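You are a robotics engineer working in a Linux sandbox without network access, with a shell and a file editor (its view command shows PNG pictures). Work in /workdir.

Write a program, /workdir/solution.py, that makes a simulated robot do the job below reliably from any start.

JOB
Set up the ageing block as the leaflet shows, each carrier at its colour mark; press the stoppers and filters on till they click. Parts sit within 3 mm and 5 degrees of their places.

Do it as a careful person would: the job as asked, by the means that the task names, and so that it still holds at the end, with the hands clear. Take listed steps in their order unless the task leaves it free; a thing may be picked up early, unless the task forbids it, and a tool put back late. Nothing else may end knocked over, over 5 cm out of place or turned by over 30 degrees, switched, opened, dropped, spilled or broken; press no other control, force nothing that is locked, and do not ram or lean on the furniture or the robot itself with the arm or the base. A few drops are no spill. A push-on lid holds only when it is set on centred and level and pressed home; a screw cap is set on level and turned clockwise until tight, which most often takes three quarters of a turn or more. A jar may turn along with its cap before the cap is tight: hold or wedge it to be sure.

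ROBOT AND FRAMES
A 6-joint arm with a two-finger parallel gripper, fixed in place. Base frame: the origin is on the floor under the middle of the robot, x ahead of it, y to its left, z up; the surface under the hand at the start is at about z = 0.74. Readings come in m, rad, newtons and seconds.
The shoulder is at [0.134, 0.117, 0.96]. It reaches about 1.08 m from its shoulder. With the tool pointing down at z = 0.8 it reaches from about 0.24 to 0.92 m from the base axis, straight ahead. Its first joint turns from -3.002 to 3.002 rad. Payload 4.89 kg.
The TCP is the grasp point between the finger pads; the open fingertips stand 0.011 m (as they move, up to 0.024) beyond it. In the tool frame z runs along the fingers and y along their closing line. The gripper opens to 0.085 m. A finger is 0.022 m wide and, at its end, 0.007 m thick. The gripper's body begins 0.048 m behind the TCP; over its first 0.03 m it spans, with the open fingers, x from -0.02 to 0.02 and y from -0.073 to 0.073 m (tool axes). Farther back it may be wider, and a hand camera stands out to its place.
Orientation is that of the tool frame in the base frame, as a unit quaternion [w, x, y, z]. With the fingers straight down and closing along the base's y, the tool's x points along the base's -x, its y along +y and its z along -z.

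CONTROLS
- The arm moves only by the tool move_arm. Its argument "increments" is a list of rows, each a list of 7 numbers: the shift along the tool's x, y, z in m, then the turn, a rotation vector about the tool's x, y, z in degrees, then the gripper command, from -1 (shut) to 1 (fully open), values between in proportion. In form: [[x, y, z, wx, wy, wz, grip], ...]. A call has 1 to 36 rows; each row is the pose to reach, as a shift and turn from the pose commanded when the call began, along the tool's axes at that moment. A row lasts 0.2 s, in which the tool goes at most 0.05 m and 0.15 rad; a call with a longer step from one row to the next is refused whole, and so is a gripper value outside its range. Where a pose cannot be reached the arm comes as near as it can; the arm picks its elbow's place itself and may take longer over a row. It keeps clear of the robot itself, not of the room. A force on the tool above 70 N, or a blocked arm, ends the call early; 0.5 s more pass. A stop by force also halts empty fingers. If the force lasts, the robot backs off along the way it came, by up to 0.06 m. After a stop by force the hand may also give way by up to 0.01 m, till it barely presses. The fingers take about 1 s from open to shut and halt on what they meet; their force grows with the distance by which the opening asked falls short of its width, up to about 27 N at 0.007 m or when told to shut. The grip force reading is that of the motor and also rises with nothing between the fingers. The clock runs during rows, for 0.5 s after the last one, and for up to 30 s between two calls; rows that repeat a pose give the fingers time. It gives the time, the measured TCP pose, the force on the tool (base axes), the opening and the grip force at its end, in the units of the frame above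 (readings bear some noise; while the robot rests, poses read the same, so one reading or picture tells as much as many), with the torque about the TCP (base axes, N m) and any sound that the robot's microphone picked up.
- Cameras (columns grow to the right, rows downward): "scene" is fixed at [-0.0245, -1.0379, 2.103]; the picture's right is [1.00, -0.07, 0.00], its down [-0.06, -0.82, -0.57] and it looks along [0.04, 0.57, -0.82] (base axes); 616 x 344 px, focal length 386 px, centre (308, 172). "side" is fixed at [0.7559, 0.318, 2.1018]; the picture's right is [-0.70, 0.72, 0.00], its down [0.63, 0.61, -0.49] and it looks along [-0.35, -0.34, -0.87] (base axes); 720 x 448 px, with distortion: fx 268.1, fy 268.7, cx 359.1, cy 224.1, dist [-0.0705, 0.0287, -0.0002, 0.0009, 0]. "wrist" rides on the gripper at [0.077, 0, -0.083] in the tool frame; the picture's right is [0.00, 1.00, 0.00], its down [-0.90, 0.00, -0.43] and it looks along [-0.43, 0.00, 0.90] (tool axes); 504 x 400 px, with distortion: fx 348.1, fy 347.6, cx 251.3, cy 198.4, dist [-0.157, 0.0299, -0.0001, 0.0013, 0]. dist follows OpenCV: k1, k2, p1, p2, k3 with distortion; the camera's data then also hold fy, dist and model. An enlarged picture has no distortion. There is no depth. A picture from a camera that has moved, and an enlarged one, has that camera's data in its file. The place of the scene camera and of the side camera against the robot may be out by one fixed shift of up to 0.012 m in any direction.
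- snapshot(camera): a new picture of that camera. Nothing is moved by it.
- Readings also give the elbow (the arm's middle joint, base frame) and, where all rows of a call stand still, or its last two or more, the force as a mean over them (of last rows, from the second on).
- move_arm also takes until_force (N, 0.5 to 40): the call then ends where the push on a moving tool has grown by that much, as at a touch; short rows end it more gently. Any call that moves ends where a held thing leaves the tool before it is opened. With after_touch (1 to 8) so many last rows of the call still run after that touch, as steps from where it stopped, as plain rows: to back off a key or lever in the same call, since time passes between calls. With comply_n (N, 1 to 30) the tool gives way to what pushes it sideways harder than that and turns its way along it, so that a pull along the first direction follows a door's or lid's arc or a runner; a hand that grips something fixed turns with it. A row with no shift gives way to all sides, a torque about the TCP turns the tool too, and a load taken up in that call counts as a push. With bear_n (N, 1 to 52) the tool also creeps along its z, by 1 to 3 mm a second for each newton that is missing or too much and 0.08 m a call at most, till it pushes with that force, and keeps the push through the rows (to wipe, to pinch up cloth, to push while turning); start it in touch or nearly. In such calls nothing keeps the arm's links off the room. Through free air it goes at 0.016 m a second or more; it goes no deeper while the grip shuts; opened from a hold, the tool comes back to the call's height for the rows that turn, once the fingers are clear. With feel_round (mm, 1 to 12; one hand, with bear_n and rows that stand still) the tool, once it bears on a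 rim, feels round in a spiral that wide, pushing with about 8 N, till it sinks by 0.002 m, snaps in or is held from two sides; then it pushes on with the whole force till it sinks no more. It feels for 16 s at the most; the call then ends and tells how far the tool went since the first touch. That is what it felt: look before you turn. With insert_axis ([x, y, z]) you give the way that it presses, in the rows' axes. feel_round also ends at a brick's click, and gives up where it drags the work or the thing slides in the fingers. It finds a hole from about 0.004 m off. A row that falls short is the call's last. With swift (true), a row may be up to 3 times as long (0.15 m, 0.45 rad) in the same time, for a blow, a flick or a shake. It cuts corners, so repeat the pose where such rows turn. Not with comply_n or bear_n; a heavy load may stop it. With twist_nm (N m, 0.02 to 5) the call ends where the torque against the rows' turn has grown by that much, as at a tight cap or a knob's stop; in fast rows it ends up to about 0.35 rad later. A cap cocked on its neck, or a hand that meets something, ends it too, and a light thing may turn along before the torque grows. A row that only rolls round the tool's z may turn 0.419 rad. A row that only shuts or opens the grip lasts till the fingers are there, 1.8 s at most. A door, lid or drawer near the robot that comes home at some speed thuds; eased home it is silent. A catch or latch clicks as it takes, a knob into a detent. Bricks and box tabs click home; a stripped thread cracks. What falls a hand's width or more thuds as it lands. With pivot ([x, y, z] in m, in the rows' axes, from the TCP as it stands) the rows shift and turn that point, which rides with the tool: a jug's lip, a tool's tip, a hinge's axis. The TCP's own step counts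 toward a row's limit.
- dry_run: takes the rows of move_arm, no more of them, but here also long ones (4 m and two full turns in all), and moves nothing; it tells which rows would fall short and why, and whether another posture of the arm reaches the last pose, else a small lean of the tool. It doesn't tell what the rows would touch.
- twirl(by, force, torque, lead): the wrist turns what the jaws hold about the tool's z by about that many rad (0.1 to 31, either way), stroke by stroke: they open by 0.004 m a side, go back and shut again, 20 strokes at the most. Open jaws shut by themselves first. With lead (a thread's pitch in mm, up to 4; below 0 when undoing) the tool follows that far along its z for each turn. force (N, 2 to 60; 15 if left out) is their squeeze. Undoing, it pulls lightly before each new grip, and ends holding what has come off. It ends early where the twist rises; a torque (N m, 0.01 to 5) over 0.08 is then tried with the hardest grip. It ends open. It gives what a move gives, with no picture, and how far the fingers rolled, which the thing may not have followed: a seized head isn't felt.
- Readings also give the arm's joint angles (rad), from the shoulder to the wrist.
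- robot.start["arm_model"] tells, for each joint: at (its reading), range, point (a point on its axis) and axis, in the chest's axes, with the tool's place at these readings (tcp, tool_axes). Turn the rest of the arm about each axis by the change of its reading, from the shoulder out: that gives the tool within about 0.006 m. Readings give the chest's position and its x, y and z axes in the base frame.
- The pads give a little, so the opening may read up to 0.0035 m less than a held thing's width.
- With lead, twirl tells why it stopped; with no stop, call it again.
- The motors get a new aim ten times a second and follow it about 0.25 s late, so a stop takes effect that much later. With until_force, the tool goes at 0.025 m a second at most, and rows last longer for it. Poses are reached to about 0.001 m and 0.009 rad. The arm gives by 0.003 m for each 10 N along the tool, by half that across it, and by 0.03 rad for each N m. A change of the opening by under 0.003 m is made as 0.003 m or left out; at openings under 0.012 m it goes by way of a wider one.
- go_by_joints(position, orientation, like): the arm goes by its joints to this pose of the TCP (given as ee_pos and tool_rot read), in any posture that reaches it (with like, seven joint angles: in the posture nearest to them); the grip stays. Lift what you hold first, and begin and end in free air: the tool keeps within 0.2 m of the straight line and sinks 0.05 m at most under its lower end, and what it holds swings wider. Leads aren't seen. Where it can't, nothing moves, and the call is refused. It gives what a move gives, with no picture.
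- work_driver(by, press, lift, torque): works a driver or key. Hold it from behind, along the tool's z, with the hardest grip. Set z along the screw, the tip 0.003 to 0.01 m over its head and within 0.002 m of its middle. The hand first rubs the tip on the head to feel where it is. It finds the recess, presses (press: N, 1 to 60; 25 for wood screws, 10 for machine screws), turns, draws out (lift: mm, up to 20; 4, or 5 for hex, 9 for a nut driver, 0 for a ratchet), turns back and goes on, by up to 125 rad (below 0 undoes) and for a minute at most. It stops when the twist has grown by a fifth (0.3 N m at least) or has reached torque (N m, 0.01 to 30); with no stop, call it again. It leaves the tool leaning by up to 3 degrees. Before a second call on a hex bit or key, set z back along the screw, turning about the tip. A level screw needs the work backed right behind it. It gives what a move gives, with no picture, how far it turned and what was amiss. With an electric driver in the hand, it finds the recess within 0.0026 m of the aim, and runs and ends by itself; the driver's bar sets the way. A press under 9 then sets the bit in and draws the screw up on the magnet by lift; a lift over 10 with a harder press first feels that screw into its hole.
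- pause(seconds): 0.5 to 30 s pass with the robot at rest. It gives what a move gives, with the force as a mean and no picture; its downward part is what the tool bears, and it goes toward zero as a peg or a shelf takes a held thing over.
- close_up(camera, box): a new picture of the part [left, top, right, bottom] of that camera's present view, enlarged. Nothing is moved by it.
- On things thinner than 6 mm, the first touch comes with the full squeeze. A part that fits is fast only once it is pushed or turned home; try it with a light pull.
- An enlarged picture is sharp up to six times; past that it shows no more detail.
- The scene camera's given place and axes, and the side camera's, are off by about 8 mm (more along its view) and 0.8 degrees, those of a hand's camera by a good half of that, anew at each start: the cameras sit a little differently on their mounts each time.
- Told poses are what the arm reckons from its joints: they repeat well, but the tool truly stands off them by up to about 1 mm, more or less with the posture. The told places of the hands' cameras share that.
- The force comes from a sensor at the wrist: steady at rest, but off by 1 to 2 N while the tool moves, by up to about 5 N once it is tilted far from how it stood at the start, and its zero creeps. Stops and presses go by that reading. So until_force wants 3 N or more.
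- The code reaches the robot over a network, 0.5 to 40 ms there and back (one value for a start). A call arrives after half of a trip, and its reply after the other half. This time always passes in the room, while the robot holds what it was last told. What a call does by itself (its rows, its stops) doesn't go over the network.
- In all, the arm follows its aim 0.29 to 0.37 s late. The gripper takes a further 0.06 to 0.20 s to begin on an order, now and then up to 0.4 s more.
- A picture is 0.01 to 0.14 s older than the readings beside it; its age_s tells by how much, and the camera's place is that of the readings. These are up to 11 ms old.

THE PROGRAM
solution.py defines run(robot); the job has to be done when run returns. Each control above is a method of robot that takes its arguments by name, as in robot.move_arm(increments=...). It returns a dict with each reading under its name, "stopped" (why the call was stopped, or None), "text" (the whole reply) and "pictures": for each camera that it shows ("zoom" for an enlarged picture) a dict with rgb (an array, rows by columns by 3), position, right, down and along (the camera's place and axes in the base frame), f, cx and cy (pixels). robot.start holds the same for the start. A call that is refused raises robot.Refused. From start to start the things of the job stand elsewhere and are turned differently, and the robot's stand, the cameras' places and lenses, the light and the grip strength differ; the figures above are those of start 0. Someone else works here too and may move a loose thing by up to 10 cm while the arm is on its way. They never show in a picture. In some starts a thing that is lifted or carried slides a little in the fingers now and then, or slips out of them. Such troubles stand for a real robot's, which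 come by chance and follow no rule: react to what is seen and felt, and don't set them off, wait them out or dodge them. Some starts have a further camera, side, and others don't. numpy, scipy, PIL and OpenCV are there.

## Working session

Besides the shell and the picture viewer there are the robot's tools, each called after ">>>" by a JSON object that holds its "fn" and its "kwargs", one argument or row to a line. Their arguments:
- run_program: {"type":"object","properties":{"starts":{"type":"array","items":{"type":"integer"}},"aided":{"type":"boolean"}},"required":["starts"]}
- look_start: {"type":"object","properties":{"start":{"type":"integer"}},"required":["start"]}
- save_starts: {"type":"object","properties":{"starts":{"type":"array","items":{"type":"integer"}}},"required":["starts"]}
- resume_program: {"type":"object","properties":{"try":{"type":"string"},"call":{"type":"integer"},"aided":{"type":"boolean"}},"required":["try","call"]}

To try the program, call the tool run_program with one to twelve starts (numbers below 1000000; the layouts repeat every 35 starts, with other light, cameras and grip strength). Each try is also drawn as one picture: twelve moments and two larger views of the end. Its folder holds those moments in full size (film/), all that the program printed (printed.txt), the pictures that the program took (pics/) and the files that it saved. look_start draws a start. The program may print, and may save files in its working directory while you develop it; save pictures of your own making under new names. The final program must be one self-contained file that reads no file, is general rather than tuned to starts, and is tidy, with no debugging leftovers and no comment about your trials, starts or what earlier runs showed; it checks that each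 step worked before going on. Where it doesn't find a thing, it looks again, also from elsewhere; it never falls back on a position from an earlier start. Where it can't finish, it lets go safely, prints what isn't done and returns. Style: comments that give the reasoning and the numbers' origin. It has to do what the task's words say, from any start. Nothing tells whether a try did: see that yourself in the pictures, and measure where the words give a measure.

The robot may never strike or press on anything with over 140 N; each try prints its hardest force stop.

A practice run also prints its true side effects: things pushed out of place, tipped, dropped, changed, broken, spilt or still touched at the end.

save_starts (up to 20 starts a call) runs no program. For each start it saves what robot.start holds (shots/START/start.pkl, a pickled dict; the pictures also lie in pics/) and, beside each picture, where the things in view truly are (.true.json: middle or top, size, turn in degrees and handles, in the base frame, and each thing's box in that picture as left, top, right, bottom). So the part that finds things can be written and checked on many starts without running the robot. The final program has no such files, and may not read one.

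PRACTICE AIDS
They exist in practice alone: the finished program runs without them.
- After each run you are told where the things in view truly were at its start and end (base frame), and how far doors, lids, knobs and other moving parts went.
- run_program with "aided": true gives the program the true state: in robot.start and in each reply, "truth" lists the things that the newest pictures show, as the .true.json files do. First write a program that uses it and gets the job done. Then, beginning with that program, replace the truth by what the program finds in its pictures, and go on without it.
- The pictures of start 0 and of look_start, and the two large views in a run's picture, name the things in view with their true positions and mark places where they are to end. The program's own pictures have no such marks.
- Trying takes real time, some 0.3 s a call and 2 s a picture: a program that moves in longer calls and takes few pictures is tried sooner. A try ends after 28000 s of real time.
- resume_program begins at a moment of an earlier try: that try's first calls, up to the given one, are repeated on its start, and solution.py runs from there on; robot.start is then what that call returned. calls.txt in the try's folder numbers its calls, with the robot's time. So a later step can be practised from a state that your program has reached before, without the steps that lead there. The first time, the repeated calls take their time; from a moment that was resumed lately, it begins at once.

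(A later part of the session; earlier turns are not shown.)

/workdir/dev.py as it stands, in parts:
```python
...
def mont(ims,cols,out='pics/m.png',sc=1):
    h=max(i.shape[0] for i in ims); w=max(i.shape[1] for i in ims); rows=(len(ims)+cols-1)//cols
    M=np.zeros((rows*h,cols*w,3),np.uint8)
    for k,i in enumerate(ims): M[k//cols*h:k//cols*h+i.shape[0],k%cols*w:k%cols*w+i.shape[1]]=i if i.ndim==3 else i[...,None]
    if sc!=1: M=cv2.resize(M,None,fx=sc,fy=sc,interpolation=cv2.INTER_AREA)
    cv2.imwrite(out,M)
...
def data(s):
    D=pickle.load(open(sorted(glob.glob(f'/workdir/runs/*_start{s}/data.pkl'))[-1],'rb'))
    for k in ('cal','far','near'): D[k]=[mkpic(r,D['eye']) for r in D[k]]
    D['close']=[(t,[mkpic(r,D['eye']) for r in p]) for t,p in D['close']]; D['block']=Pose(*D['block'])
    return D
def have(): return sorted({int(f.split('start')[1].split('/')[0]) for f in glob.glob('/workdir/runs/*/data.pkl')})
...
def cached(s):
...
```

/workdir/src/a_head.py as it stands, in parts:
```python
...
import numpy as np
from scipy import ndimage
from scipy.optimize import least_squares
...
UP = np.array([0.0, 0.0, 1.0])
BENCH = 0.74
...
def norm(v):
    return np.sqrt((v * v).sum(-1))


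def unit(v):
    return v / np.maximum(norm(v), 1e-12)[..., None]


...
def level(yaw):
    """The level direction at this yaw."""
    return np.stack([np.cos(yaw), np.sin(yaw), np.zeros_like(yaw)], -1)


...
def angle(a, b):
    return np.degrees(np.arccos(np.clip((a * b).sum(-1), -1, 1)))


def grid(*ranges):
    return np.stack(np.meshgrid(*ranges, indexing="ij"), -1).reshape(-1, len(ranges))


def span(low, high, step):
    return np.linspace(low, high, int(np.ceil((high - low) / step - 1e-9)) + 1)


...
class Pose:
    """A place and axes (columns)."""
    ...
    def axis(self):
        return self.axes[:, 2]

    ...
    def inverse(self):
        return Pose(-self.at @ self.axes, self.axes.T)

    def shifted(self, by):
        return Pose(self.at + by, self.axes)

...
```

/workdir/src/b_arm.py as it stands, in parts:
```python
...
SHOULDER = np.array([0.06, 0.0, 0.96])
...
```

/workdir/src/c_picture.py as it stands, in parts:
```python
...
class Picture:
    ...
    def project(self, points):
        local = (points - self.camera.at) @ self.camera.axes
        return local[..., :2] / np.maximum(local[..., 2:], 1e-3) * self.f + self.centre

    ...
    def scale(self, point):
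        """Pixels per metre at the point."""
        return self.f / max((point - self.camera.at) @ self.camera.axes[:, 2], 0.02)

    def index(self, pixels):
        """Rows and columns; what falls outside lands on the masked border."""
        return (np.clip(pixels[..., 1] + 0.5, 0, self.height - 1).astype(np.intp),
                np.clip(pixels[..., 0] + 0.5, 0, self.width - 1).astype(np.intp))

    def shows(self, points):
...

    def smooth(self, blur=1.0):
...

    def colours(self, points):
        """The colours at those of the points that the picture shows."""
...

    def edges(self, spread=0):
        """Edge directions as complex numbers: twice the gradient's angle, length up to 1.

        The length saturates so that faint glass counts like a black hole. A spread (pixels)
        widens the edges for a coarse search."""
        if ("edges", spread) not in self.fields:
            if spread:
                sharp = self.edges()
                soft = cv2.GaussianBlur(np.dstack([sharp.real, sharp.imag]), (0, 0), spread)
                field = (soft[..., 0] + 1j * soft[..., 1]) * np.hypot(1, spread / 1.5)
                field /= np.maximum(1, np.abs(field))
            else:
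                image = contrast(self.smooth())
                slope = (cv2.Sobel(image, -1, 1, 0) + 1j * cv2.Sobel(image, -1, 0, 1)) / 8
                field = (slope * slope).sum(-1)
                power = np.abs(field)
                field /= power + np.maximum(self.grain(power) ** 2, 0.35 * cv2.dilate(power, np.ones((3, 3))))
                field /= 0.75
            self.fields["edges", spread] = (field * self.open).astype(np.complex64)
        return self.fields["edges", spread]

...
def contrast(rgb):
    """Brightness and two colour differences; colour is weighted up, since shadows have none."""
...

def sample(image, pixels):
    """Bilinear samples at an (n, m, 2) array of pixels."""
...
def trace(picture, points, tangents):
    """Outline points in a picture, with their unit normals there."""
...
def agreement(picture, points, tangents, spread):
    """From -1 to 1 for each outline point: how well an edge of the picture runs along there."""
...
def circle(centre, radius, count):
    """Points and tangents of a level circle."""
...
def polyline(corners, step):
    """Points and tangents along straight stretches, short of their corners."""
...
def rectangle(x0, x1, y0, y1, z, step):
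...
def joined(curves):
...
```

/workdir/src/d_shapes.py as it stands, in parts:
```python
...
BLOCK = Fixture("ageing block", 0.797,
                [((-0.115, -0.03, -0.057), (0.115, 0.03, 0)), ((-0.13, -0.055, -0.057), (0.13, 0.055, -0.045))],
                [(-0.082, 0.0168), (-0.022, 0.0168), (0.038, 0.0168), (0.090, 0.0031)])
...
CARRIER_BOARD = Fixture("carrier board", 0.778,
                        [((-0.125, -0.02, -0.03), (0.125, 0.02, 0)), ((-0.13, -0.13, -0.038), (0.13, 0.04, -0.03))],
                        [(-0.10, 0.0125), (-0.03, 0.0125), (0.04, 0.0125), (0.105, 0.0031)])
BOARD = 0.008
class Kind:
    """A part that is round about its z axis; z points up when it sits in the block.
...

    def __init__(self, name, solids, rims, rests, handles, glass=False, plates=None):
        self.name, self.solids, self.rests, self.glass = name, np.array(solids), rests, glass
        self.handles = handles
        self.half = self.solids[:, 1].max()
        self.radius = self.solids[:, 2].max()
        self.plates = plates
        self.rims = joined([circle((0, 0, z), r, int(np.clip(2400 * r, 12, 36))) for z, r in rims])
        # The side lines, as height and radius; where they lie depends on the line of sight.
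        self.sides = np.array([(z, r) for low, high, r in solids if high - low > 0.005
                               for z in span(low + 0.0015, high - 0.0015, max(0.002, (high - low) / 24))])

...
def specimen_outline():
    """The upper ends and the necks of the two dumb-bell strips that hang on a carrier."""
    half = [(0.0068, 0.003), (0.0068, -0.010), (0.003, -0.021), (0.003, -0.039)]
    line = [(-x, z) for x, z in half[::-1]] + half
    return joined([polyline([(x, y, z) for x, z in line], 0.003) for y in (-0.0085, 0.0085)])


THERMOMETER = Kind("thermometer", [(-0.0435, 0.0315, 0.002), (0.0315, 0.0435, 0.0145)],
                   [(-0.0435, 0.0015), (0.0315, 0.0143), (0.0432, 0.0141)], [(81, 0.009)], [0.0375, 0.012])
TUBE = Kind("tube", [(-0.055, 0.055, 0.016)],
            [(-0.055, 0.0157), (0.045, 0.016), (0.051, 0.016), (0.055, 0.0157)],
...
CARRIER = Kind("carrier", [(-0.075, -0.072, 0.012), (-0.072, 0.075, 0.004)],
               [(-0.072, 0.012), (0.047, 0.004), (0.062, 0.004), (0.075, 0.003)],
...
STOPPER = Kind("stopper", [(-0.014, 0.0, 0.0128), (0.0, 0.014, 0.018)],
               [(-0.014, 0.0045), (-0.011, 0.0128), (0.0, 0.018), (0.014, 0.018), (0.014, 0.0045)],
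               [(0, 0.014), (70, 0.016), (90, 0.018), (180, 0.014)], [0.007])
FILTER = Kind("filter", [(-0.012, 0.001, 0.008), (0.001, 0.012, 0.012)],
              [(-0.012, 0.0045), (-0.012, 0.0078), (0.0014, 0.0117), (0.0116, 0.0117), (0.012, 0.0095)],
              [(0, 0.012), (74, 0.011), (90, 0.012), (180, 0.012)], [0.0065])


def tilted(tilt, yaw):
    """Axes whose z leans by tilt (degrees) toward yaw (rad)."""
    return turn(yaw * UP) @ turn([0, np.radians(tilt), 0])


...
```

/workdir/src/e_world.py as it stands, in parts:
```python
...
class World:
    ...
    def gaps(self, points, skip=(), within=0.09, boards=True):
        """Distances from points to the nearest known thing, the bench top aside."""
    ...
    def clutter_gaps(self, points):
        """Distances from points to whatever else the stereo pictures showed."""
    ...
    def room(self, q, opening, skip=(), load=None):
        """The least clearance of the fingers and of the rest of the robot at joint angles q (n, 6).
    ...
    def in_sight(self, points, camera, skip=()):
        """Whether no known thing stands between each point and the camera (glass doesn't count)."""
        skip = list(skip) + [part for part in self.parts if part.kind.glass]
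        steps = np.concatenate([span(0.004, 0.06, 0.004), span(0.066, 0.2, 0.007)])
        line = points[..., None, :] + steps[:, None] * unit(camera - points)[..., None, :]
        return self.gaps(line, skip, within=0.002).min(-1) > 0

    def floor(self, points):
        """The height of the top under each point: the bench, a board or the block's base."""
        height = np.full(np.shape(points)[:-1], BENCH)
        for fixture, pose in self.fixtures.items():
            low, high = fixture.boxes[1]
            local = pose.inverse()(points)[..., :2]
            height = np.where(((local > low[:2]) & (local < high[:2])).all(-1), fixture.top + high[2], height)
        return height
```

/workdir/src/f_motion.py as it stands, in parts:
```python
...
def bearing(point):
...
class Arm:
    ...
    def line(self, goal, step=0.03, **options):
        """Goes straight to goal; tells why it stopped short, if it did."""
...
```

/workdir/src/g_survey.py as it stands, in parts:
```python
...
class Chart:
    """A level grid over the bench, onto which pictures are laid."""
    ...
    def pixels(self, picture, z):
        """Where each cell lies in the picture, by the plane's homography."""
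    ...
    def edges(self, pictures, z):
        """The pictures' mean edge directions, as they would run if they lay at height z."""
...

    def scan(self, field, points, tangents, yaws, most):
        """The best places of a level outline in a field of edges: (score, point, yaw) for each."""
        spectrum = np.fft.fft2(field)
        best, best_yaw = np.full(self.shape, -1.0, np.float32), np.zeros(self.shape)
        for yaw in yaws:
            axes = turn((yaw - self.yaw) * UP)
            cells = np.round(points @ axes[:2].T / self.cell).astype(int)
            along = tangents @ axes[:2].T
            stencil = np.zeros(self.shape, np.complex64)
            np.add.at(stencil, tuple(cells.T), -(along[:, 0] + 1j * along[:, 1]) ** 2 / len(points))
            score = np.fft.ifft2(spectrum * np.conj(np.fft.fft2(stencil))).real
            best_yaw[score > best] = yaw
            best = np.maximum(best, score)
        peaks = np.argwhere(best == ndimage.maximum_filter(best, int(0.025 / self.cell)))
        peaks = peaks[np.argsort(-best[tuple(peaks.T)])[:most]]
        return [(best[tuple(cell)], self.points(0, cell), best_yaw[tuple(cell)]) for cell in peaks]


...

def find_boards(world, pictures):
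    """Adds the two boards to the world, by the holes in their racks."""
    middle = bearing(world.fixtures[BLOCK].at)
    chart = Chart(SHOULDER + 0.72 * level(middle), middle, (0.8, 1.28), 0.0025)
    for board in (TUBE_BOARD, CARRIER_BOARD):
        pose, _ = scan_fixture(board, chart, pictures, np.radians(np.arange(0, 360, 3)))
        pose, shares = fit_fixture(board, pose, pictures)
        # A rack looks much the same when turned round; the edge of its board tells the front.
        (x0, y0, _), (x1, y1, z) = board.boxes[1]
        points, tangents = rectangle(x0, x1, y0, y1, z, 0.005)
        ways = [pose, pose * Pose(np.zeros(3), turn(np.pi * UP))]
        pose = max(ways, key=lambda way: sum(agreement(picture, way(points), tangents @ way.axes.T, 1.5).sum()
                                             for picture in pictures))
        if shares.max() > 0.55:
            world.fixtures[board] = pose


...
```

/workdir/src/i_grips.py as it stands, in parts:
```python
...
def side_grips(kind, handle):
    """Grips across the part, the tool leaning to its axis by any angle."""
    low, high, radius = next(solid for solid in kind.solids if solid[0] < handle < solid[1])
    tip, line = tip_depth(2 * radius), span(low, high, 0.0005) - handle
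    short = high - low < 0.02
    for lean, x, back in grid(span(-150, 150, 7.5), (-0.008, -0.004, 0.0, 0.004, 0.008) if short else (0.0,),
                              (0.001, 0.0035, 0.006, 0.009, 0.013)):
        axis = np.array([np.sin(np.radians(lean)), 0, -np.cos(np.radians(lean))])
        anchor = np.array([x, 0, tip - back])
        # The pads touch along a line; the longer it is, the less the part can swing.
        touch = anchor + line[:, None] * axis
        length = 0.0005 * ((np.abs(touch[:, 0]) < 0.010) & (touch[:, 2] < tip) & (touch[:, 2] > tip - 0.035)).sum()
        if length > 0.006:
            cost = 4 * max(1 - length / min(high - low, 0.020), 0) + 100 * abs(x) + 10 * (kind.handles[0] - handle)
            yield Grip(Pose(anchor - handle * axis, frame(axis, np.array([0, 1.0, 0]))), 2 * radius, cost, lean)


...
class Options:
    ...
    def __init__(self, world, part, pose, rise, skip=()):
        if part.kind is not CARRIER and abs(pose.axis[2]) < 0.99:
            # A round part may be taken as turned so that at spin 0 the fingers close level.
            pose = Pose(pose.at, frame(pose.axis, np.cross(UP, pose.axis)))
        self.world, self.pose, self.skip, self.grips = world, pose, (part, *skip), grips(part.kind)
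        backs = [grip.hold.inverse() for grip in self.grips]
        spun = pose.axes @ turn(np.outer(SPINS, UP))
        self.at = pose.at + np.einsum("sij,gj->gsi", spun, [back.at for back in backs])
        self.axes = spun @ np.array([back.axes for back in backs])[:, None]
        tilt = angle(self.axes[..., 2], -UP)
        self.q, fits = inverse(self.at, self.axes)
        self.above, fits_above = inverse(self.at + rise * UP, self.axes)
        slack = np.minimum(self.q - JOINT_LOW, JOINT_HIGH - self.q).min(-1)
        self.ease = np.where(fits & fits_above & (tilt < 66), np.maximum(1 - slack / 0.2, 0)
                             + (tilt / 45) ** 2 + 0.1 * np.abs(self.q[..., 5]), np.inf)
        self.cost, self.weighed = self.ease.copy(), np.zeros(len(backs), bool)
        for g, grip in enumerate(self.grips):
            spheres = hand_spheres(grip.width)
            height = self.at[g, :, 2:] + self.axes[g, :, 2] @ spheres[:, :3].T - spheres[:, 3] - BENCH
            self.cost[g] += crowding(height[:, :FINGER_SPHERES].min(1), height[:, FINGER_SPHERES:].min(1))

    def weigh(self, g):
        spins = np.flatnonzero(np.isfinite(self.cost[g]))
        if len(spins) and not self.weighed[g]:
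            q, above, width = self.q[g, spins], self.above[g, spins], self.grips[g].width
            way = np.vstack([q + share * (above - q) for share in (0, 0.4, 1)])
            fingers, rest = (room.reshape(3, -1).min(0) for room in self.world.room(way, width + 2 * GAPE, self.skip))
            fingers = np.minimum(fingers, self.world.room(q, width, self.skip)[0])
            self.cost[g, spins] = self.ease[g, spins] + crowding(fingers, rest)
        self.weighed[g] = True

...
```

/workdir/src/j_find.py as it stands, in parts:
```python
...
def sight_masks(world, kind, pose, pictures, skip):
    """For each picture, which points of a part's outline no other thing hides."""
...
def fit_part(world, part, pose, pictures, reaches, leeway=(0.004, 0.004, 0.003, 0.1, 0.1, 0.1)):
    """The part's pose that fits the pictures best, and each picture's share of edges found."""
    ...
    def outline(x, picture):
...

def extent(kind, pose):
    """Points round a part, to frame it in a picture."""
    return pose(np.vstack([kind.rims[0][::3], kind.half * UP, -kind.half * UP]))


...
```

```bash
cd /workdir && python3 - <<'E'
p='src/d_shapes.py'; s=open(p).read()
a=s.index('THERMOMETER = Kind('); b=s.index('def tilted')
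s=s[:a]+'''THERMOMETER = Kind("thermometer", [(-0.0435, 0.0315, 0.002), (0.0315, 0.0435, 0.0145)],
                   [(-0.0435, 0.0008), (0.0315, 0.0141), (0.0433, 0.0138)], [(81, 0.009)], [0.0375, 0.012])
TUBE = Kind("tube", [(-0.055, 0.055, 0.016)],
            [(-0.0545, 0.0156), (0.046, 0.0161), (0.051, 0.0161), (0.0552, 0.016)],
            [(0, 0.055), (90, 0.016)], [0.040, 0.022, 0.0, -0.022, -0.040], glass=True)
CARRIER = Kind("carrier", [(-0.075, -0.072, 0.012), (-0.072, 0.075, 0.004)],
               [(-0.072, 0.012), (0.047, 0.004), (0.061, 0.004), (0.0753, 0.003)],
               [(0, 0.075), (93, 0.009)], [0.060, 0.045], plates=specimen_outline())
# The rubber stopper is squashed by 0.005 m in the grip.
STOPPER = Kind("stopper", [(-0.014, 0.0, 0.0128), (0.0, 0.014, 0.018)],
               [(-0.014, 0.0046), (-0.0118, 0.0126), (0.0, 0.018), (0.014, 0.018), (0.014, 0.0046)],
               [(0, 0.014), (70, 0.016), (90, 0.018), (180, 0.014)], [0.007], give=0.005)
FILTER = Kind("filter", [(-0.012, 0.002, 0.008), (0.002, 0.012, 0.012)],
              [(-0.012, 0.0045), (-0.012, 0.0079), (0.0022, 0.0119), (0.0118, 0.0118), (0.0126, 0.0096)],
              [(0, 0.012), (74, 0.011), (90, 0.012), (180, 0.012)], [0.007])


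'''+s[b:]
s=s.replace("handles, glass=False, plates=None):","handles, glass=False, plates=None, give=0.0):").replace("self.handles = handles","self.handles, self.give = handles, give")
s=s.replace("half = [(0.0068, 0.003), (0.0068, -0.010), (0.003, -0.021), (0.003, -0.039)]","half = [(0.0068, 0.003), (0.0068, -0.010), (0.003, -0.021), (0.003, -0.039)]")
open(p,'w').write(s)
p='src/i_grips.py'; s=open(p).read()
s=s.replace("min(high - low, 0.020), 0)","(0.010 if short else 0.020), 0)")
s=s.replace("self.world.room(q, width, self.skip)[0])","self.world.room(q, width - self.give, self.skip)[0])")
s=s.replace("        backs = [grip.hold.inverse()","        self.give = part.kind.give\n        backs = [grip.hold.inverse()")
open(p,'w').write(s)
p='src/g_survey.py'; s=open(p).read()
s=s.replace("np.fft.fft2","fft.fft2").replace("np.fft.ifft2","fft.ifft2")
open(p,'w').write(s)
p='src/a_head.py'; s=open(p).read()
s=s.replace("from scipy import ndimage","from scipy import fft, ndimage")
open(p,'w').write(s)
E
cat > t.py <<'E'
from dev import *
# colour charts
ims=[]
for s in (3,7,14,16,22,30):
    D=data(s); w,_=cached(s); P=D['far']+D['near']; mid=bearing(D['block'].at)
    ch=Chart(SHOULDER+0.72*level(mid),mid,(0.8,1.28),0.002)
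    st=[]
    for p in P:
        px=ch.pixels(p,.758); c=np.log(sample(p.smooth(),px)+8); c[~p.open[p.index(px)]]=np.nan; st.append(c)
    st=np.array(st); import warnings; warnings.simplefilter('ignore')
    m=np.nanmean(st,0); 
    cells=ch.cells(np.array([q.at for q in w.fixtures.values()])); 
    ref=np.nanmedian(m[100:300,160:480].reshape(-1,3),0); m=np.nan_to_num(m-ref)
    teal=m[...,1]-(m[...,0]*.6+m[...,2]*.4)
    ims.append((np.exp(m+ref)).clip(0,255).astype(np.uint8)[::-1,::-1,::-1])
    ims.append(cv2.applyColorMap((teal*1000+60).clip(0,255).astype(np.uint8),cv2.COLORMAP_TURBO)[::-1,::-1])
mont(ims,4,sc=.7)
E
python3 t.py
```

```text
(no output)
```

View /workdir/pics/m.png

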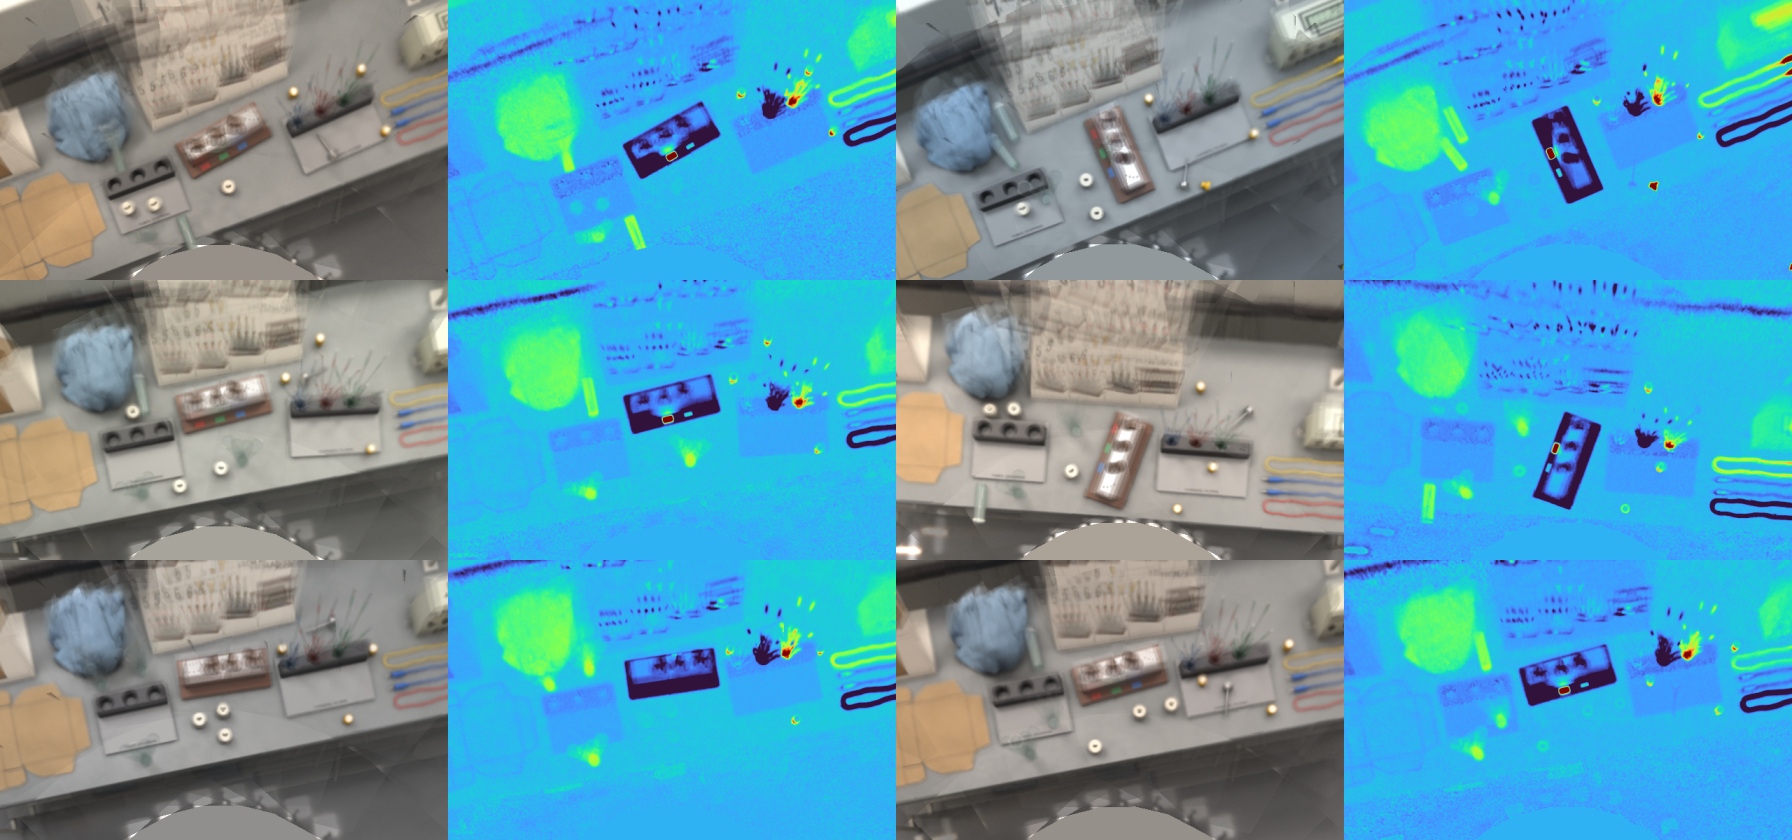

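```bash
cd /workdir && python3 - <<'E'
p='src/e_world.py'; s=open(p).read()
s=s.replace('''    def floor(self, points):
        """The height of the top under each point: the bench, a board or the block's base."""
        height = np.full(np.shape(points)[:-1], BENCH)
        for fixture, pose in self.fixtures.items():
            low, high = fixture.boxes[1]
            local = pose.inverse()(points)[..., :2]
            height = np.where(((local > low[:2]) & (local < high[:2])).all(-1), fixture.top + high[2], height)
        return height
''','''    def floor(self, points, box=1):
        """The height under each point of the bench or a fixture's base (box 1) or top (box 0)."""
        height = np.full(np.shape(points)[:-1], BENCH)
        for fixture, pose in self.fixtures.items():
            low, high = fixture.boxes[box]
            local = pose.inverse()(points)[..., :2]
            height = np.where(((local > low[:2]) & (local < high[:2])).all(-1), fixture.top + high[2], height)
        return height
''')
s=s.replace('''        return self.gaps(line, skip, within=0.002).min(-1) > 0
''','''        # Clutter is mapped coarsely, so only what lies well inside it counts as hidden.
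        return (self.gaps(line, skip, within=0.002).min(-1) > 0) & (self.clutter_gaps(line[..., 6::2, :]).min(-1) > -0.003)
''')
open(p,'w').write(s)
p='src/g_survey.py'; s=open(p).read()
s=s.replace('''    def scan(self, field,''','''    def colours(self, pictures, z):
        """The pictures' mean log colour at height z, and which cells they show."""
        total, count = np.zeros((*self.shape, 3), np.float32), np.zeros(self.shape, np.float32)
        for picture in pictures:
            pixels = self.pixels(picture, z)
            shown = picture.open[picture.index(pixels)]
            total += np.log(sample(picture.smooth(), pixels) + 8) * shown[..., None]
            count += shown
        return total / np.maximum(count, 1)[..., None], count > 0

    def peaks(self, field, most):
        cells = np.argwhere((field == ndimage.maximum_filter(field, int(0.025 / self.cell))) & (field > 0))
        return cells[np.argsort(-field[tuple(cells.T)])[:most]]

    def scan(self, field,''')
s=s.replace('''        peaks = np.argwhere(best == ndimage.maximum_filter(best, int(0.025 / self.cell)))
        peaks = peaks[np.argsort(-best[tuple(peaks.T)])[:most]]
        return [(best[tuple(cell)], self.points(0, cell), best_yaw[tuple(cell)]) for cell in peaks]
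''','''        return [(best[tuple(cell)], self.points(0, cell), best_yaw[tuple(cell)]) for cell in self.peaks(best + 1, most)]
''')
s=s.replace('''    middle = bearing(world.fixtures[BLOCK].at)
    chart = Chart(SHOULDER + 0.72 * level(middle), middle, (0.8, 1.28), 0.0025)
    for board''','''    chart = bench_chart(world)
    for board''')
s=s.replace('''def find_boards(''','''def bench_chart(world):
    """A chart of all that the arm can reach on both sides of the block."""
    middle = bearing(world.fixtures[BLOCK].at)
    return Chart(SHOULDER + 0.70 * level(middle), middle, (0.9, 1.44), 0.002)


def find_boards(''')
open(p,'w').write(s)
p='src/j_find.py'; s=open(p).read()
s=s.replace('''def extent(kind, pose):''','''def match(world, part, pose, pictures):
    """From about 0 to 1: how well the pictures' edges follow the part's outline at this pose."""
    total, count, whole = 0.0, 0, 1
    for picture, clear in sight_masks(world, part.kind, pose, pictures, (part,)).items():
        points, tangents, seen = part.kind.outline(pose, picture.camera.at)
        whole = max(whole, seen.sum())
        seen = seen & clear & picture.shows(points)
        spread = round(max(0.0004 * picture.scale(pose.at), 0.7), 1)
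        total, count = total + agreement(picture, points[seen], tangents[seen], spread).sum(), count + seen.sum()
    # A few points in sight prove nothing.
    return total / max(count, 0.6 * whole)


def tint(kind, colour):
    """From 0 to 1: how much a log colour, less that of the bench, looks like this kind of part."""
    red, green, blue = np.moveaxis(colour, -1, 0)
    ramp = lambda value, low, high: np.clip((value - low) / (high - low), 0, 1)
    if kind is TUBE:
        return ramp(green - 0.6 * red - 0.4 * blue, 0.01, 0.06) * ramp(green - blue, -0.06, -0.01) * ramp(blue - red, -0.15, -0.05)
    if kind is FILTER:
        return ramp(np.minimum(red, green + 0.1) - blue, 0.15, 0.7)
    if kind is STOPPER:
        return ramp(colour.mean(-1), 0.05, 0.4) * ramp(red - blue, 0.0, 0.1) * ramp(blue - red, -0.5, -0.3)
    return ramp(np.ptp(colour, axis=-1), 0.15, 0.5)


def likely_places(world, kind, chart, pictures, most=14):
    """Places on the chart worth a search: spots of the kind's tint, or what looks like a stem."""
    if kind is THERMOMETER:
        stem = [polyline([(-0.043, y, 0), (0.03, y, 0)], 0.003) for y in (-0.002, 0.002)]
        points, tangents = joined(stem + [rectangle(0.031, 0.0435, -0.0145, 0.0145, 0, 0.002)])
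        found = chart.scan(chart.edges(pictures, BENCH + 0.012), points, tangents, np.radians(np.arange(0, 360, 5)), most)
        return [at for _, at, _ in found]
    colour, shown = chart.colours(pictures, BENCH + (0.045 if kind is CARRIER else 0.02))
    likeness = tint(kind, colour - world.bench_colour) * shown
    size = min(kind.radius, 0.014) / chart.cell
    spots = cv2.GaussianBlur(likeness, (0, 0), 0.6 * size) - cv2.GaussianBlur(likeness, (0, 0), 2 * size)
    places = list(chart.points(0, chart.peaks(spots - 0.03, most)))
    if kind is CARRIER and CARRIER_BOARD in world.fixtures:
        places = [world.fixtures[CARRIER_BOARD]((x, 0, 0)) * (1, 1, 0) for x in CARRIER_BOARD.holes[:3, 0]] + places
    return places


def stances(kind, place, floor, lying):
    """Poses in which a part may stand (or lie) with its axis over the place, each with shifts to try."""
    square = np.column_stack([grid(*[span(-0.018, 0.018, 0.002)] * 2), np.zeros(19 * 19)])
    rests = list(kind.rests)
    if kind is TUBE:
        # A tube may also lean on something, with its foot on the bench.
        rests += [(tilt, 0.055 * np.cos(np.radians(tilt)) + 0.016 * np.sin(np.radians(tilt))) for tilt in (40, 52, 64, 77)]
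    for tilt, height in rests:
        at = place + (floor + height) * UP
        if tilt % 180 == 0 and not lying:
            for yaw in np.radians(np.arange(0, 180, 15)) if kind is CARRIER else (0.0,):
                yield Pose(at, tilted(tilt, yaw)), square
        elif tilt % 180 and lying:
            along = 0.012 if kind is THERMOMETER else max(0.8 * kind.half, 0.012)
            shifts = grid(span(-along, along, 0.003), span(-0.0075, 0.0075, 0.0025))
            for yaw in np.radians(np.arange(0, 360, 6 if kind.half > 0.02 else 15)):
                yield Pose(at, tilted(tilt, yaw)), shifts @ np.array([level(yaw), level(yaw + np.pi / 2)])


def rough_match(kind, pose, shifts, pictures):
    """The best of these shifts of the pose, by widened edges: (score, pose)."""
    total, count = np.zeros(len(shifts)), 0
    for picture in pictures:
        points, tangents, seen = kind.outline(pose, picture.camera.at)
        points, tangents = points[seen][::2], tangents[seen][::2]
        _, normals = trace(picture, points, tangents)
        field = picture.edges(round(max(0.0012 * picture.scale(pose.at), 1.2)))
        along = ((normals[:, 0] - 1j * normals[:, 1]) ** 2).astype(np.complex64)
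        total += (field[picture.index(picture.project(points + shifts[:, None]))] @ along).real
        count += len(points)
    return total.max() / max(count, 1), pose.shifted(shifts[total.argmax()])


def search_place(world, part, place, pictures):
    """The pose that suits a part best at this place: (match, pose)."""
    kind, best = part.kind, (0.0, None)
    for lying, floor in itertools.product((False, True), sorted({float(world.floor(place, box)) for box in (0, 1)})):
        floor = max(floor, float(world.floor(place)))
        middle = place + (floor + (0.014 if lying else kind.half)) * UP
        ends = middle + np.outer((-1, 0, 1), 0 * UP if lying else kind.half * UP)
        views = [(picture.shows(ends) & world.in_sight(ends + 0.01 * UP, picture.camera.at, (part,))).sum()
                 - norm(picture.camera.at - middle) for picture in pictures]
        views = [pictures[k] for k in np.argsort(views)[::-1][:4] if views[k] > 0]
        if not views or best[0] > 1.25 * kind.sure:
            continue
        rough = sorted((rough_match(kind, pose, shifts, views[:3]) for pose, shifts in stances(kind, place, floor, lying)),
                       key=lambda found: -found[0])
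        tried = []
        for _, pose in rough:
            if len(tried) < 3 and all(angle(pose.axis, other) > 25 for other in tried):
                tried.append(pose.axis)
                pose, _ = fit_part(world, part, pose, views, (0.003, 0.002, 0.001))
                best = max(best, (match(world, part, pose, views), pose), key=lambda found: found[0])
    return best


def extent(kind, pose):''')
open(p,'w').write(s)
p='src/d_shapes.py'; s=open(p).read()
s=s.replace("self.handles, self.give = handles, give","self.handles, self.give, self.sure = handles, give, 0.5")
open(p,'w').write(s)
p='src/g_survey.py'; s=open(p).read()
s=s.replace('''def find_boards(''','''def bench_colour(world, pictures):
    """The usual log colour round the block; it takes the camera's cast and the light out of others."""
    block = world.fixtures[BLOCK]
    colour, shown = Chart(block.at - 0.05 * level(bearing(block.at)), bearing(block.at), (0.3, 0.7), 0.005).colours(pictures, BENCH)
    return np.median(colour[shown], 0)


def find_boards(''')
open(p,'w').write(s)
E
cat > t.py <<'E'
from dev import *
KS=[k for k in (THERMOMETER,TUBE,CARRIER,STOPPER,FILTER) if k.name[:2] in sys.argv[2]]
for s in have()[int(sys.argv[1])::2]:
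    D=data(s); w,c=cached(s); true=w.parts; w.parts=[]; P=D['far']+D['near']; w.bench_colour=bench_colour(w,P); ch=bench_chart(w); out=[]; t0=time.time()
    for k in KS:
        pl=likely_places(w,k,ch,P,25); r=[]
        for p in true:
            if p.kind is k:
                d=[]
                for a in pl:
                    v=(a-p.pose.at)[:2]; ax=p.pose.axis[:2]
                    if norm(ax)>.5: ax=unit(ax); v=v-ax*np.clip(v@ax,-.8*k.half,.8*k.half)
                    d.append(norm(v))
                ok=np.flatnonzero(np.array(d)<.02); r.append(f"{ok[0]}:{d[ok[0]]*1000:.0f}" if len(ok) else f"MISS{min(d)*1000:.0f}")
        out.append(k.name[:2]+' '+','.join(r))
    print(s,' | '.join(out),round(time.time()-t0),flush=True)
E
export OMP_NUM_THREADS=1 OPENBLAS_NUM_THREADS=1; (timeout 550 python3 t.py 0 thtucastfi > o0 2>&1 & timeout 550 python3 t.py 1 thtucastfi > o1 2>&1; wait); cat o0 o1
```

```text
0 th MISS53 | tu 0:1,1:3,3:3 | ca 2:0,1:0,0:0 | st 5:1,8:5,2:1 | fi 9:11,7:6,8:5 2
2 th MISS192 | tu 0:9,2:8,1:6 | ca 2:1,1:1,0:0 | st MISS127,MISS409,MISS373 | fi 3:5,5:7,4:11 2
4 th MISS106 | tu 2:3,3:2,1:4 | ca 2:0,1:1,0:0 | st 2:3,1:7,3:10 | fi 9:9,4:10,5:10 2
6 th MISS25 | tu 1:2,2:4,3:2 | ca 2:1,1:1,0:1 | st 0:6,1:5,3:12 | fi 7:5,5:9,6:4 2
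8 th MISS106 | tu 0:1,2:3,4:0 | ca 2:0,1:1,0:0 | st 5:1,0:5,4:8 | fi 0:2,2:11,3:11 2
10 th MISS136 | tu 0:3,1:2,5:3 | ca 2:2,1:2,0:2 | st 1:4,0:4,9:0 | fi 10:13,14:5,13:11 2
12 th MISS74 | tu 1:4,0:3,2:9 | ca 2:1,1:1,0:1 | st MISS296,MISS350,MISS137 | fi 2:11,12:11,1:10 1
14 th MISS121 | tu 2:1,3:7,0:2 | ca 2:1,1:1,0:0 | st MISS123,13:5,0:7 | fi 2:7,0:12,1:11 1
16 th MISS101 | tu 2:6,0:4,4:1 | ca 2:1,1:1,0:1 | st 19:6,7:8,1:11 | fi 3:7,20:10,2:11 1
18 th MISS37 | tu 2:5,3:3,0:2 | ca 2:1,1:1,0:1 | st 5:5,2:1,0:1 | fi 4:13,11:11,10:11 2
20 th MISS110 | tu 1:1,2:12,0:3 | ca 2:1,1:1,0:1 | st 3:1,1:7,6:7 | fi 7:5,10:10,8:13 2
22 th MISS149 | tu 3:2,1:1,0:0 | ca 2:1,1:1,0:1 | st 0:3,1:4,2:2 | fi 6:10,8:11,7:10 2
24 th MISS130 | tu 2:2,1:6,0:5 | ca 2:2,1:2,0:2 | st 0:4,3:6,1:5 | fi 10:10,3:12,8:4 2
26 th MISS29 | tu 2:1,1:3,5:2 | ca 2:1,1:1,0:1 | st 3:1,0:3,8:6 | fi 7:6,9:11,6:5 1
28 th MISS51 | tu 1:2,3:1,0:3 | ca 2:1,1:1,0:1 | st 0:3,2:2,3:2 | fi 13:11,14:11,10:13 2
30 th MISS32 | tu 2:6,3:6,0:3 | ca 2:1,1:1,0:1 | st 0:4,1:5,2:0 | fi 3:11,0:15,2:6 1
32 th MISS175 | tu 2:1,0:3,3:9 | ca 2:1,1:1,0:1 | st 2:7,4:5,5:3 | fi 19:9,3:9,2:11 1
34 th 15:17 | tu 0:1,1:3,2:11 | ca 2:1,1:1,0:1 | st 0:4,1:8,2:4 | fi 1:6,0:4,2:10 1
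1 th MISS42 | tu 0:4,1:4,3:2 | ca 2:1,1:0,0:0 | st 0:5,1:3,2:5 | fi 3:6,4:10,2:7 2
3 th 14:4 | tu 1:1,0:1,4:1 | ca 2:1,1:1,0:1 | st 0:4,2:5,1:6 | fi 8:7,9:13,11:12 1
5 th MISS182 | tu 0:3,1:1,3:2 | ca 2:1,1:1,0:1 | st 2:3,0:7,1:2 | fi 0:4,3:12,4:11 1
7 th MISS37 | tu 3:4,6:5,1:5 | ca 2:0,1:0,0:0 | st 1:4,0:5,2:9 | fi 10:6,0:4,11:9 2
9 th MISS128 | tu 0:1,2:11,6:6 | ca 2:1,1:1,0:1 | st 4:2,1:8,8:7 | fi 8:6,11:11,9:5 2
11 th MISS169 | tu 1:2,2:1,0:1 | ca 2:1,1:1,0:0 | st 0:4,1:4,4:3 | fi 9:6,12:10,10:13 2
13 th MISS34 | tu 1:1,3:5,2:8 | ca 2:1,1:1,0:1 | st 16:10,1:9,3:4 | fi 1:11,3:11,7:9 2
15 th MISS87 | tu 0:1,4:2,5:3 | ca 2:1,1:1,0:1 | st 0:3,1:2,2:10 | fi 6:13,7:13,10:11 2
17 th MISS142 | tu 0:2,1:1,3:6 | ca 2:2,1:1,0:1 | st 0:3,1:10,2:3 | fi 9:5,10:10,11:11 1
19 th MISS91 | tu 1:2,0:3,3:1 | ca 2:0,1:1,0:0 | st 4:4,3:2,1:0 | fi 8:4,6:13,10:11 2
21 th MISS40 | tu 1:7,0:3,3:1 | ca 2:1,1:0,0:0 | st MISS288,MISS378,MISS416 | fi 1:7,0:7,5:9 2
23 th 21:0 | tu 2:1,0:5,3:3 | ca 2:1,1:0,0:1 | st 0:3,2:2,1:3 | fi 3:12,5:11,4:11 2
25 th MISS169 | tu 2:3,1:1,0:7 | ca 2:2,1:1,0:1 | st 1:3,0:2,9:5 | fi 2:4,0:11,1:10 1
27 th MISS109 | tu 2:4,5:16,1:2 | ca 2:1,1:1,0:1 | st 4:3,5:11,11:3 | fi 15:11,16:6,MISS99 2
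29 th MISS37 | tu 0:1,1:3,2:1 | ca 2:0,1:0,0:1 | st 4:4,3:2,2:3 | fi 1:13,2:12,4:9 2
31 th MISS239 | tu 5:5,0:4,2:1 | ca 2:2,1:1,0:1 | st 4:7,5:2,10:6 | fi 0:12,1:7,2:11 2
33 th MISS81 | tu 3:3,1:6,2:1 | ca 2:1,1:1,0:1 | st 0:4,2:4,1:4 | fi 13:12,15:6,14:6 1
```

```bash
cd /workdir && cat > t.py <<'E'
from dev import *
ims=[]
for s in (0,2,4,8,10,12,14,16,20,22,25,31):
    D=data(s); w,c=cached(s); P=D['far']+D['near']
    p=[p for p in w.parts if p.kind is THERMOMETER][0]
    ch=Chart(p.pose.at,0,(.15,.15),.002); F=ch.edges(P,.752)
    hsv=np.dstack([(np.angle(F)%(2*np.pi))*90/np.pi,np.full(F.shape,255),np.abs(F).clip(0,1)*255]).astype(np.uint8)
    ims.append(cv2.resize(cv2.cvtColor(hsv,cv2.COLOR_HSV2BGR),(300,300),interpolation=cv2.INTER_NEAREST))
    pic=min([q for q in P if q.shows(p.pose.at)],key=lambda q:norm(q.project(p.pose.at)-[250,130])); u=pic.project(p.pose.at)
    ims.append(cv2.resize(cv2.getRectSubPix(pic.rgb[:,:,::-1].copy(),(120,120),(float(u[0]),float(u[1]))),(300,300),interpolation=cv2.INTER_CUBIC))
mont(ims,6,sc=.9)
E
python3 t.py
```

```text
(no output)
```

View /workdir/pics/m.png

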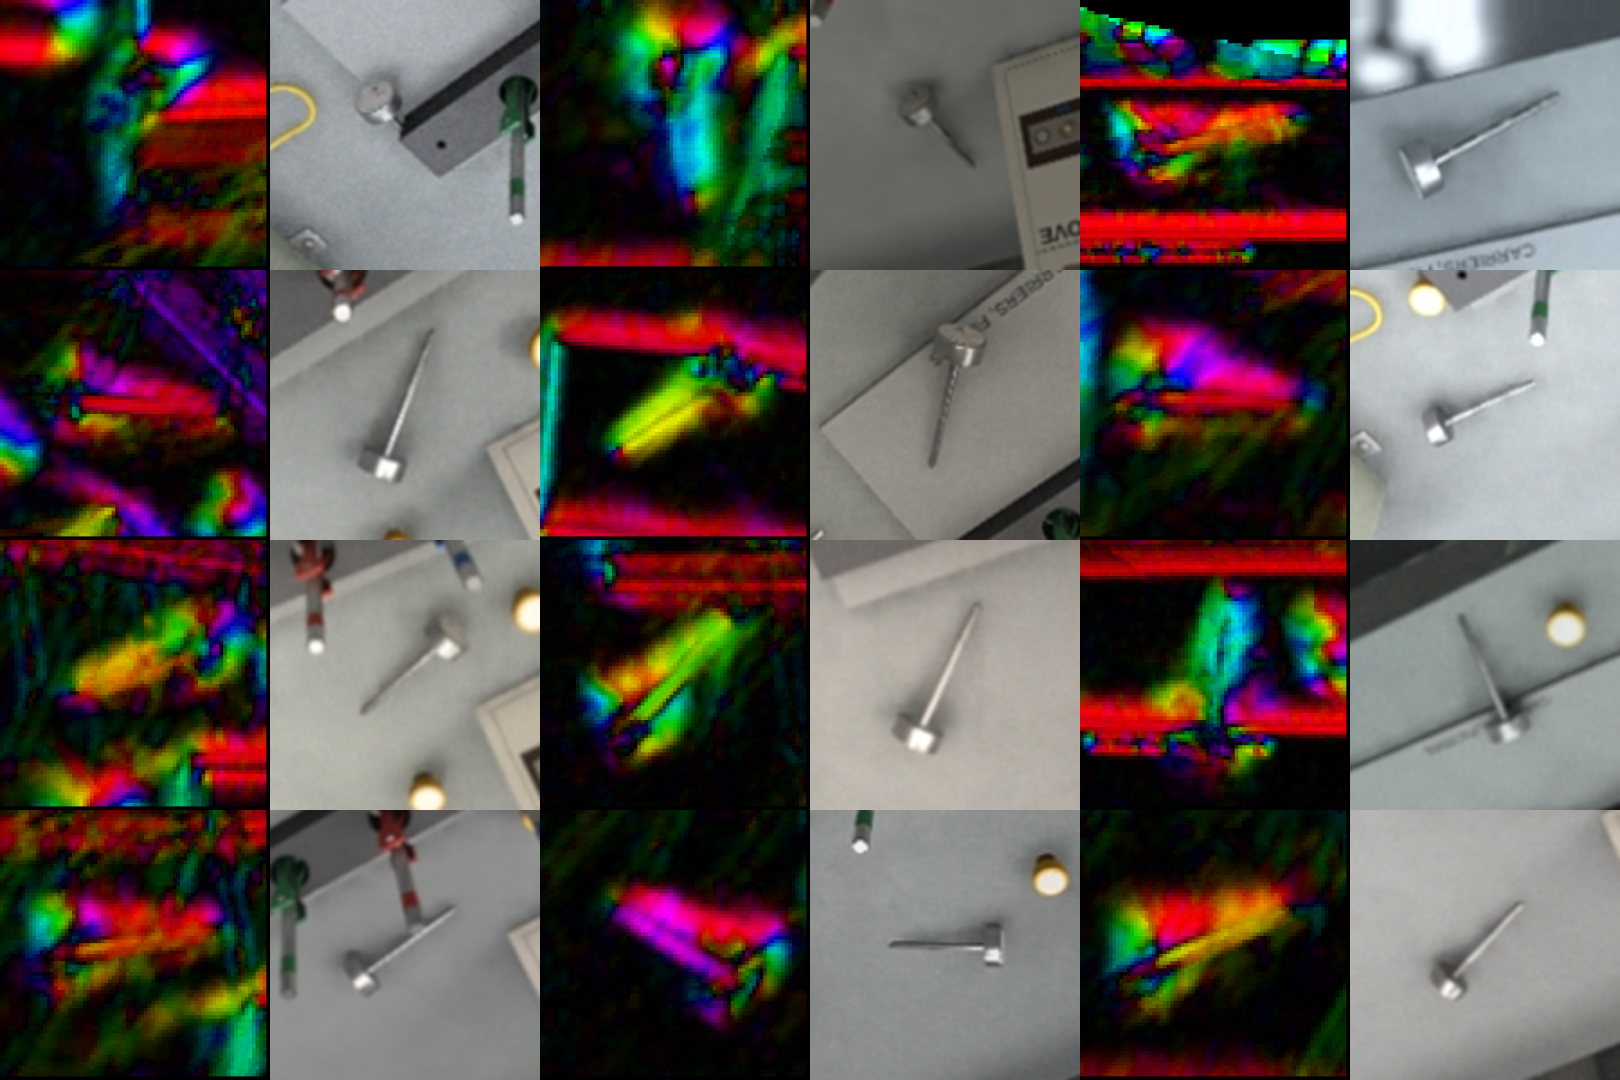

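```bash
cd /workdir && python3 - <<'E'
p='src/c_picture.py'; s=open(p).read()
s=s.replace('''                image = contrast(self.smooth())
                slope = (cv2.Sobel(image, -1, 1, 0) + 1j * cv2.Sobel(image, -1, 0, 1)) / 8
                field = (slope * slope).sum(-1)
                power = np.abs(field)
                field /= power + np.maximum(self.grain(power) ** 2, 0.35 * cv2.dilate(power, np.ones((3, 3))))
                field /= 0.75
''','''                field, wide = (((cv2.Sobel(image, -1, 1, 0) + 1j * cv2.Sobel(image, -1, 0, 1)) ** 2).sum(-1) / 64
                               for image in (contrast(self.smooth()), contrast(self.smooth(3.5))))
                grain = self.grain(np.abs(field))
                # A shadow's soft edge is as steep in a blurred picture; only what a sharp one adds counts.
                power = np.maximum(np.sqrt(np.abs(field)) - np.sqrt(np.abs(wide)), 0) ** 2
                floor = np.maximum((0.75 * grain) ** 2, 0.35 * cv2.dilate(power, np.ones((3, 3))))
                field *= power / (power + floor) / (0.75 * np.abs(field) + 1e-9)
''')
open(p,'w').write(s)
p='src/j_find.py'; s=open(p).read()
a=s.index('def likely_places'); b=s.index('def stances')
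s=s[:a]+'''def shaped_places(kind, chart, pictures, most):
    """Places where the pictures' edges form the kind's top view."""
    if kind is THERMOMETER:
        # Edges across the stem's line beyond both ends count for it, so that long lines count against it.
        curves = [polyline([(-0.043, y, 0), (0.03, y, 0)], 0.003) for y in (-0.002, 0.002)]
        curves += [polyline([(x, -0.002, 0), (x, 0.002, 0)], 0.002) for x in (*span(-0.07, -0.05, 0.002), *span(0.05, 0.07, 0.002))]
        curves += [rectangle(0.031, 0.0435, -0.0145, 0.0145, 0, 0.002)]
        heights, yaws = (0.010, 0.018), np.radians(np.arange(0, 360, 5))
    else:
        curves = [circle((0, 0, 0), radius, 32) for radius in ((0.018, 0.0046) if kind is STOPPER else (0.0118, 0.0096))]
        heights, yaws = (2 * kind.half, 2 * kind.half + BOARD), (0.0,)
    found = [hit for height in heights for hit in chart.scan(chart.edges(pictures, BENCH + height), *joined(curves), yaws, most)]
    return [at for _, at, _ in sorted(found, key=lambda hit: -hit[0])]


def tinted_places(world, kind, chart, pictures, most):
    """Spots of the kind's colour."""
    colour, shown = chart.colours(pictures, BENCH + (0.045 if kind is CARRIER else 0.02))
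    likeness = tint(kind, colour - world.bench_colour) * shown
    size = min(kind.radius, 0.014) / chart.cell
    spots = cv2.GaussianBlur(likeness, (0, 0), 0.6 * size) - cv2.GaussianBlur(likeness, (0, 0), 2 * size)
    return list(chart.points(0, chart.peaks(spots - 0.03, most)))


'''+s[b:]
s=s.replace("ramp(colour.mean(-1), 0.05, 0.4) * ramp(red - blue, 0.0, 0.1) * ramp(blue - red, -0.5, -0.3)","ramp(colour.mean(-1), 0.05, 0.4) * ramp(blue - red, -0.5, -0.3)")
open(p,'w').write(s)
E
cat > t.py <<'E'
from dev import *
def ranks(pl,k,true):
    r=[]
    for p in true:
        if p.kind is k:
            d=[9]
            d=[]
            for a in pl:
                v=(a-p.pose.at)[:2]; ax=p.pose.axis[:2]
                if norm(ax)>.5 and k is not THERMOMETER: ax=unit(ax); v=v-ax*np.clip(v@ax,-.8*k.half,.8*k.half)
                d.append(norm(v))
            ok=np.flatnonzero(np.array(d)<.017); r.append((f"{ok[0]}" if len(ok) else "X")+('' if p.pose.axis[2]>.95 else '*'))
    return ','.join(r)
for s in have()[int(sys.argv[1])::2]:
    D=data(s); w,c=cached(s); true=w.parts; w.parts=[]; P=D['far']+D['near']; w.bench_colour=bench_colour(w,P); ch=bench_chart(w); out=[]; t0=time.time()
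    for k in (THERMOMETER,STOPPER,FILTER): out.append(k.name[:2]+' '+ranks(shaped_places(k,ch,P,20),k,true))
    for k in (STOPPER,FILTER): out.append('t'+k.name[:2]+' '+ranks(tinted_places(w,k,ch,P,30),k,true))
    print(s,' | '.join(out),round(time.time()-t0),flush=True)
E
export OMP_NUM_THREADS=1 OPENBLAS_NUM_THREADS=1; (timeout 550 python3 t.py 0 > o0 2>&1 & timeout 550 python3 t.py 1 > o1 2>&1; wait); cat o0 o1
```

```text
0 th X* | st 0,2,1 | fi 0,1,2 | tst 4,5,1 | tfi 9,7,8 3
2 th 22* | st 1,2,0 | fi 1,0,2 | tst 3,10,9 | tfi 3,5,4 3
4 th 9* | st 1,2,0 | fi 0,1,2 | tst 2,1,7 | tfi 9,4,5 3
6 th 8* | st 1,0,2 | fi 1,2,0 | tst 2,5,4 | tfi 7,5,6 3
8 th 22* | st 1,X*,0 | fi 20*,1,0 | tst 4,5*,10 | tfi 0*,2,3 3
10 th X* | st 0,1,35* | fi 1,0,2 | tst 3,2,12* | tfi 10,14,13 3
12 th 24* | st 0,2,1 | fi 0,2,1 | tst 4,6,3 | tfi 2,12,1 3
14 th X* | st 2,0,1 | fi 0,2,1 | tst 2,3,9 | tfi 2,0,1 3
16 th 17* | st 1,0,2 | fi 0,1,2 | tst 5,4,10 | tfi 3,20,2 3
18 th 19* | st 0,23*,1 | fi 1,0,2 | tst 2,6*,3 | tfi 4,11,10 2
20 th 36* | st 0,1,2 | fi 1,0,2 | tst 2,3,10 | tfi 7,10,8 2
22 th X* | st 0,1,2 | fi 0,1,4 | tst 3,2,1 | tfi 6,8,7 2
24 th 28* | st 1,2,0 | fi 0,3,1 | tst 3,8,2 | tfi 10,3,8 2
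26 th 16* | st 1,0,2 | fi 1,0,2 | tst 3,4,18 | tfi 7,9,6 2
28 th 17* | st 1,0,2 | fi 0,1,4 | tst 1,5,0 | tfi 13,14,10 2
30 th X* | st 1,2,0 | fi 0,2,1 | tst 1,3,6 | tfi 3,0,2 2
32 th X* | st 2,1,0 | fi 4,0,1 | tst 3,5,6 | tfi 19,3,2 2
34 th 9* | st 1,0,2 | fi 4*,3*,0 | tst 4,5,3 | tfi 1*,0*,2 2
1 th 10* | st 1,2,0 | fi 0,1,2 | tst 4,6,5 | tfi 3,4,2 3
3 th 0* | st 1,2,0 | fi 1,2,0 | tst 1,8,3 | tfi 8,9,11 3
5 th X* | st 0,2,1 | fi 4*,0,1 | tst 2,1,3 | tfi 0*,3,4 3
7 th X* | st 0,2,1 | fi 0,9*,1 | tst 3,2,7 | tfi 10,0*,11 3
9 th X* | st 0,2,1 | fi 0,1,2 | tst 4,6,2 | tfi 8,11,9 3
11 th 28* | st 0,1,2 | fi 1,0,2 | tst 1,2,4 | tfi 9,12,10 3
13 th X* | st 1,2,0 | fi 1,2,0 | tst 21,3,5 | tfi 1,3,7 3
15 th 1* | st 2,0,1 | fi 2,1,0 | tst 3,4,8 | tfi 6,7,10 3
17 th 7* | st 1,2,0 | fi 0,3,2 | tst 3,2,4 | tfi 9,10,11 3
19 th 31* | st 1,2,0 | fi 0,1,2 | tst 3,5,4 | tfi 8,6,10 2
21 th 8* | st 2,1,0 | fi 0,4*,1 | tst 3,6,5 | tfi 1,0*,5 2
23 th 7* | st 2,1,0 | fi 2,0,1 | tst 2,4,1 | tfi 3,5,4 2
25 th 34* | st 1,0,23* | fi 1,2,0 | tst 4,3,15* | tfi 2,0,1 2
27 th X* | st 0,2,1 | fi 2,1,0 | tst 3,1,2 | tfi 15,16,27 2
29 th 32* | st 2,0,1 | fi 0,1,2 | tst 4,5,3 | tfi 1,2,4 2
31 th 36* | st 2,1,0 | fi 1,0,2 | tst 4,3,5 | tfi 0,1,2 2
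33 th 25* | st 2,1,0 | fi 2,0,1 | tst 1,4,2 | tfi 13,15,14 2
```

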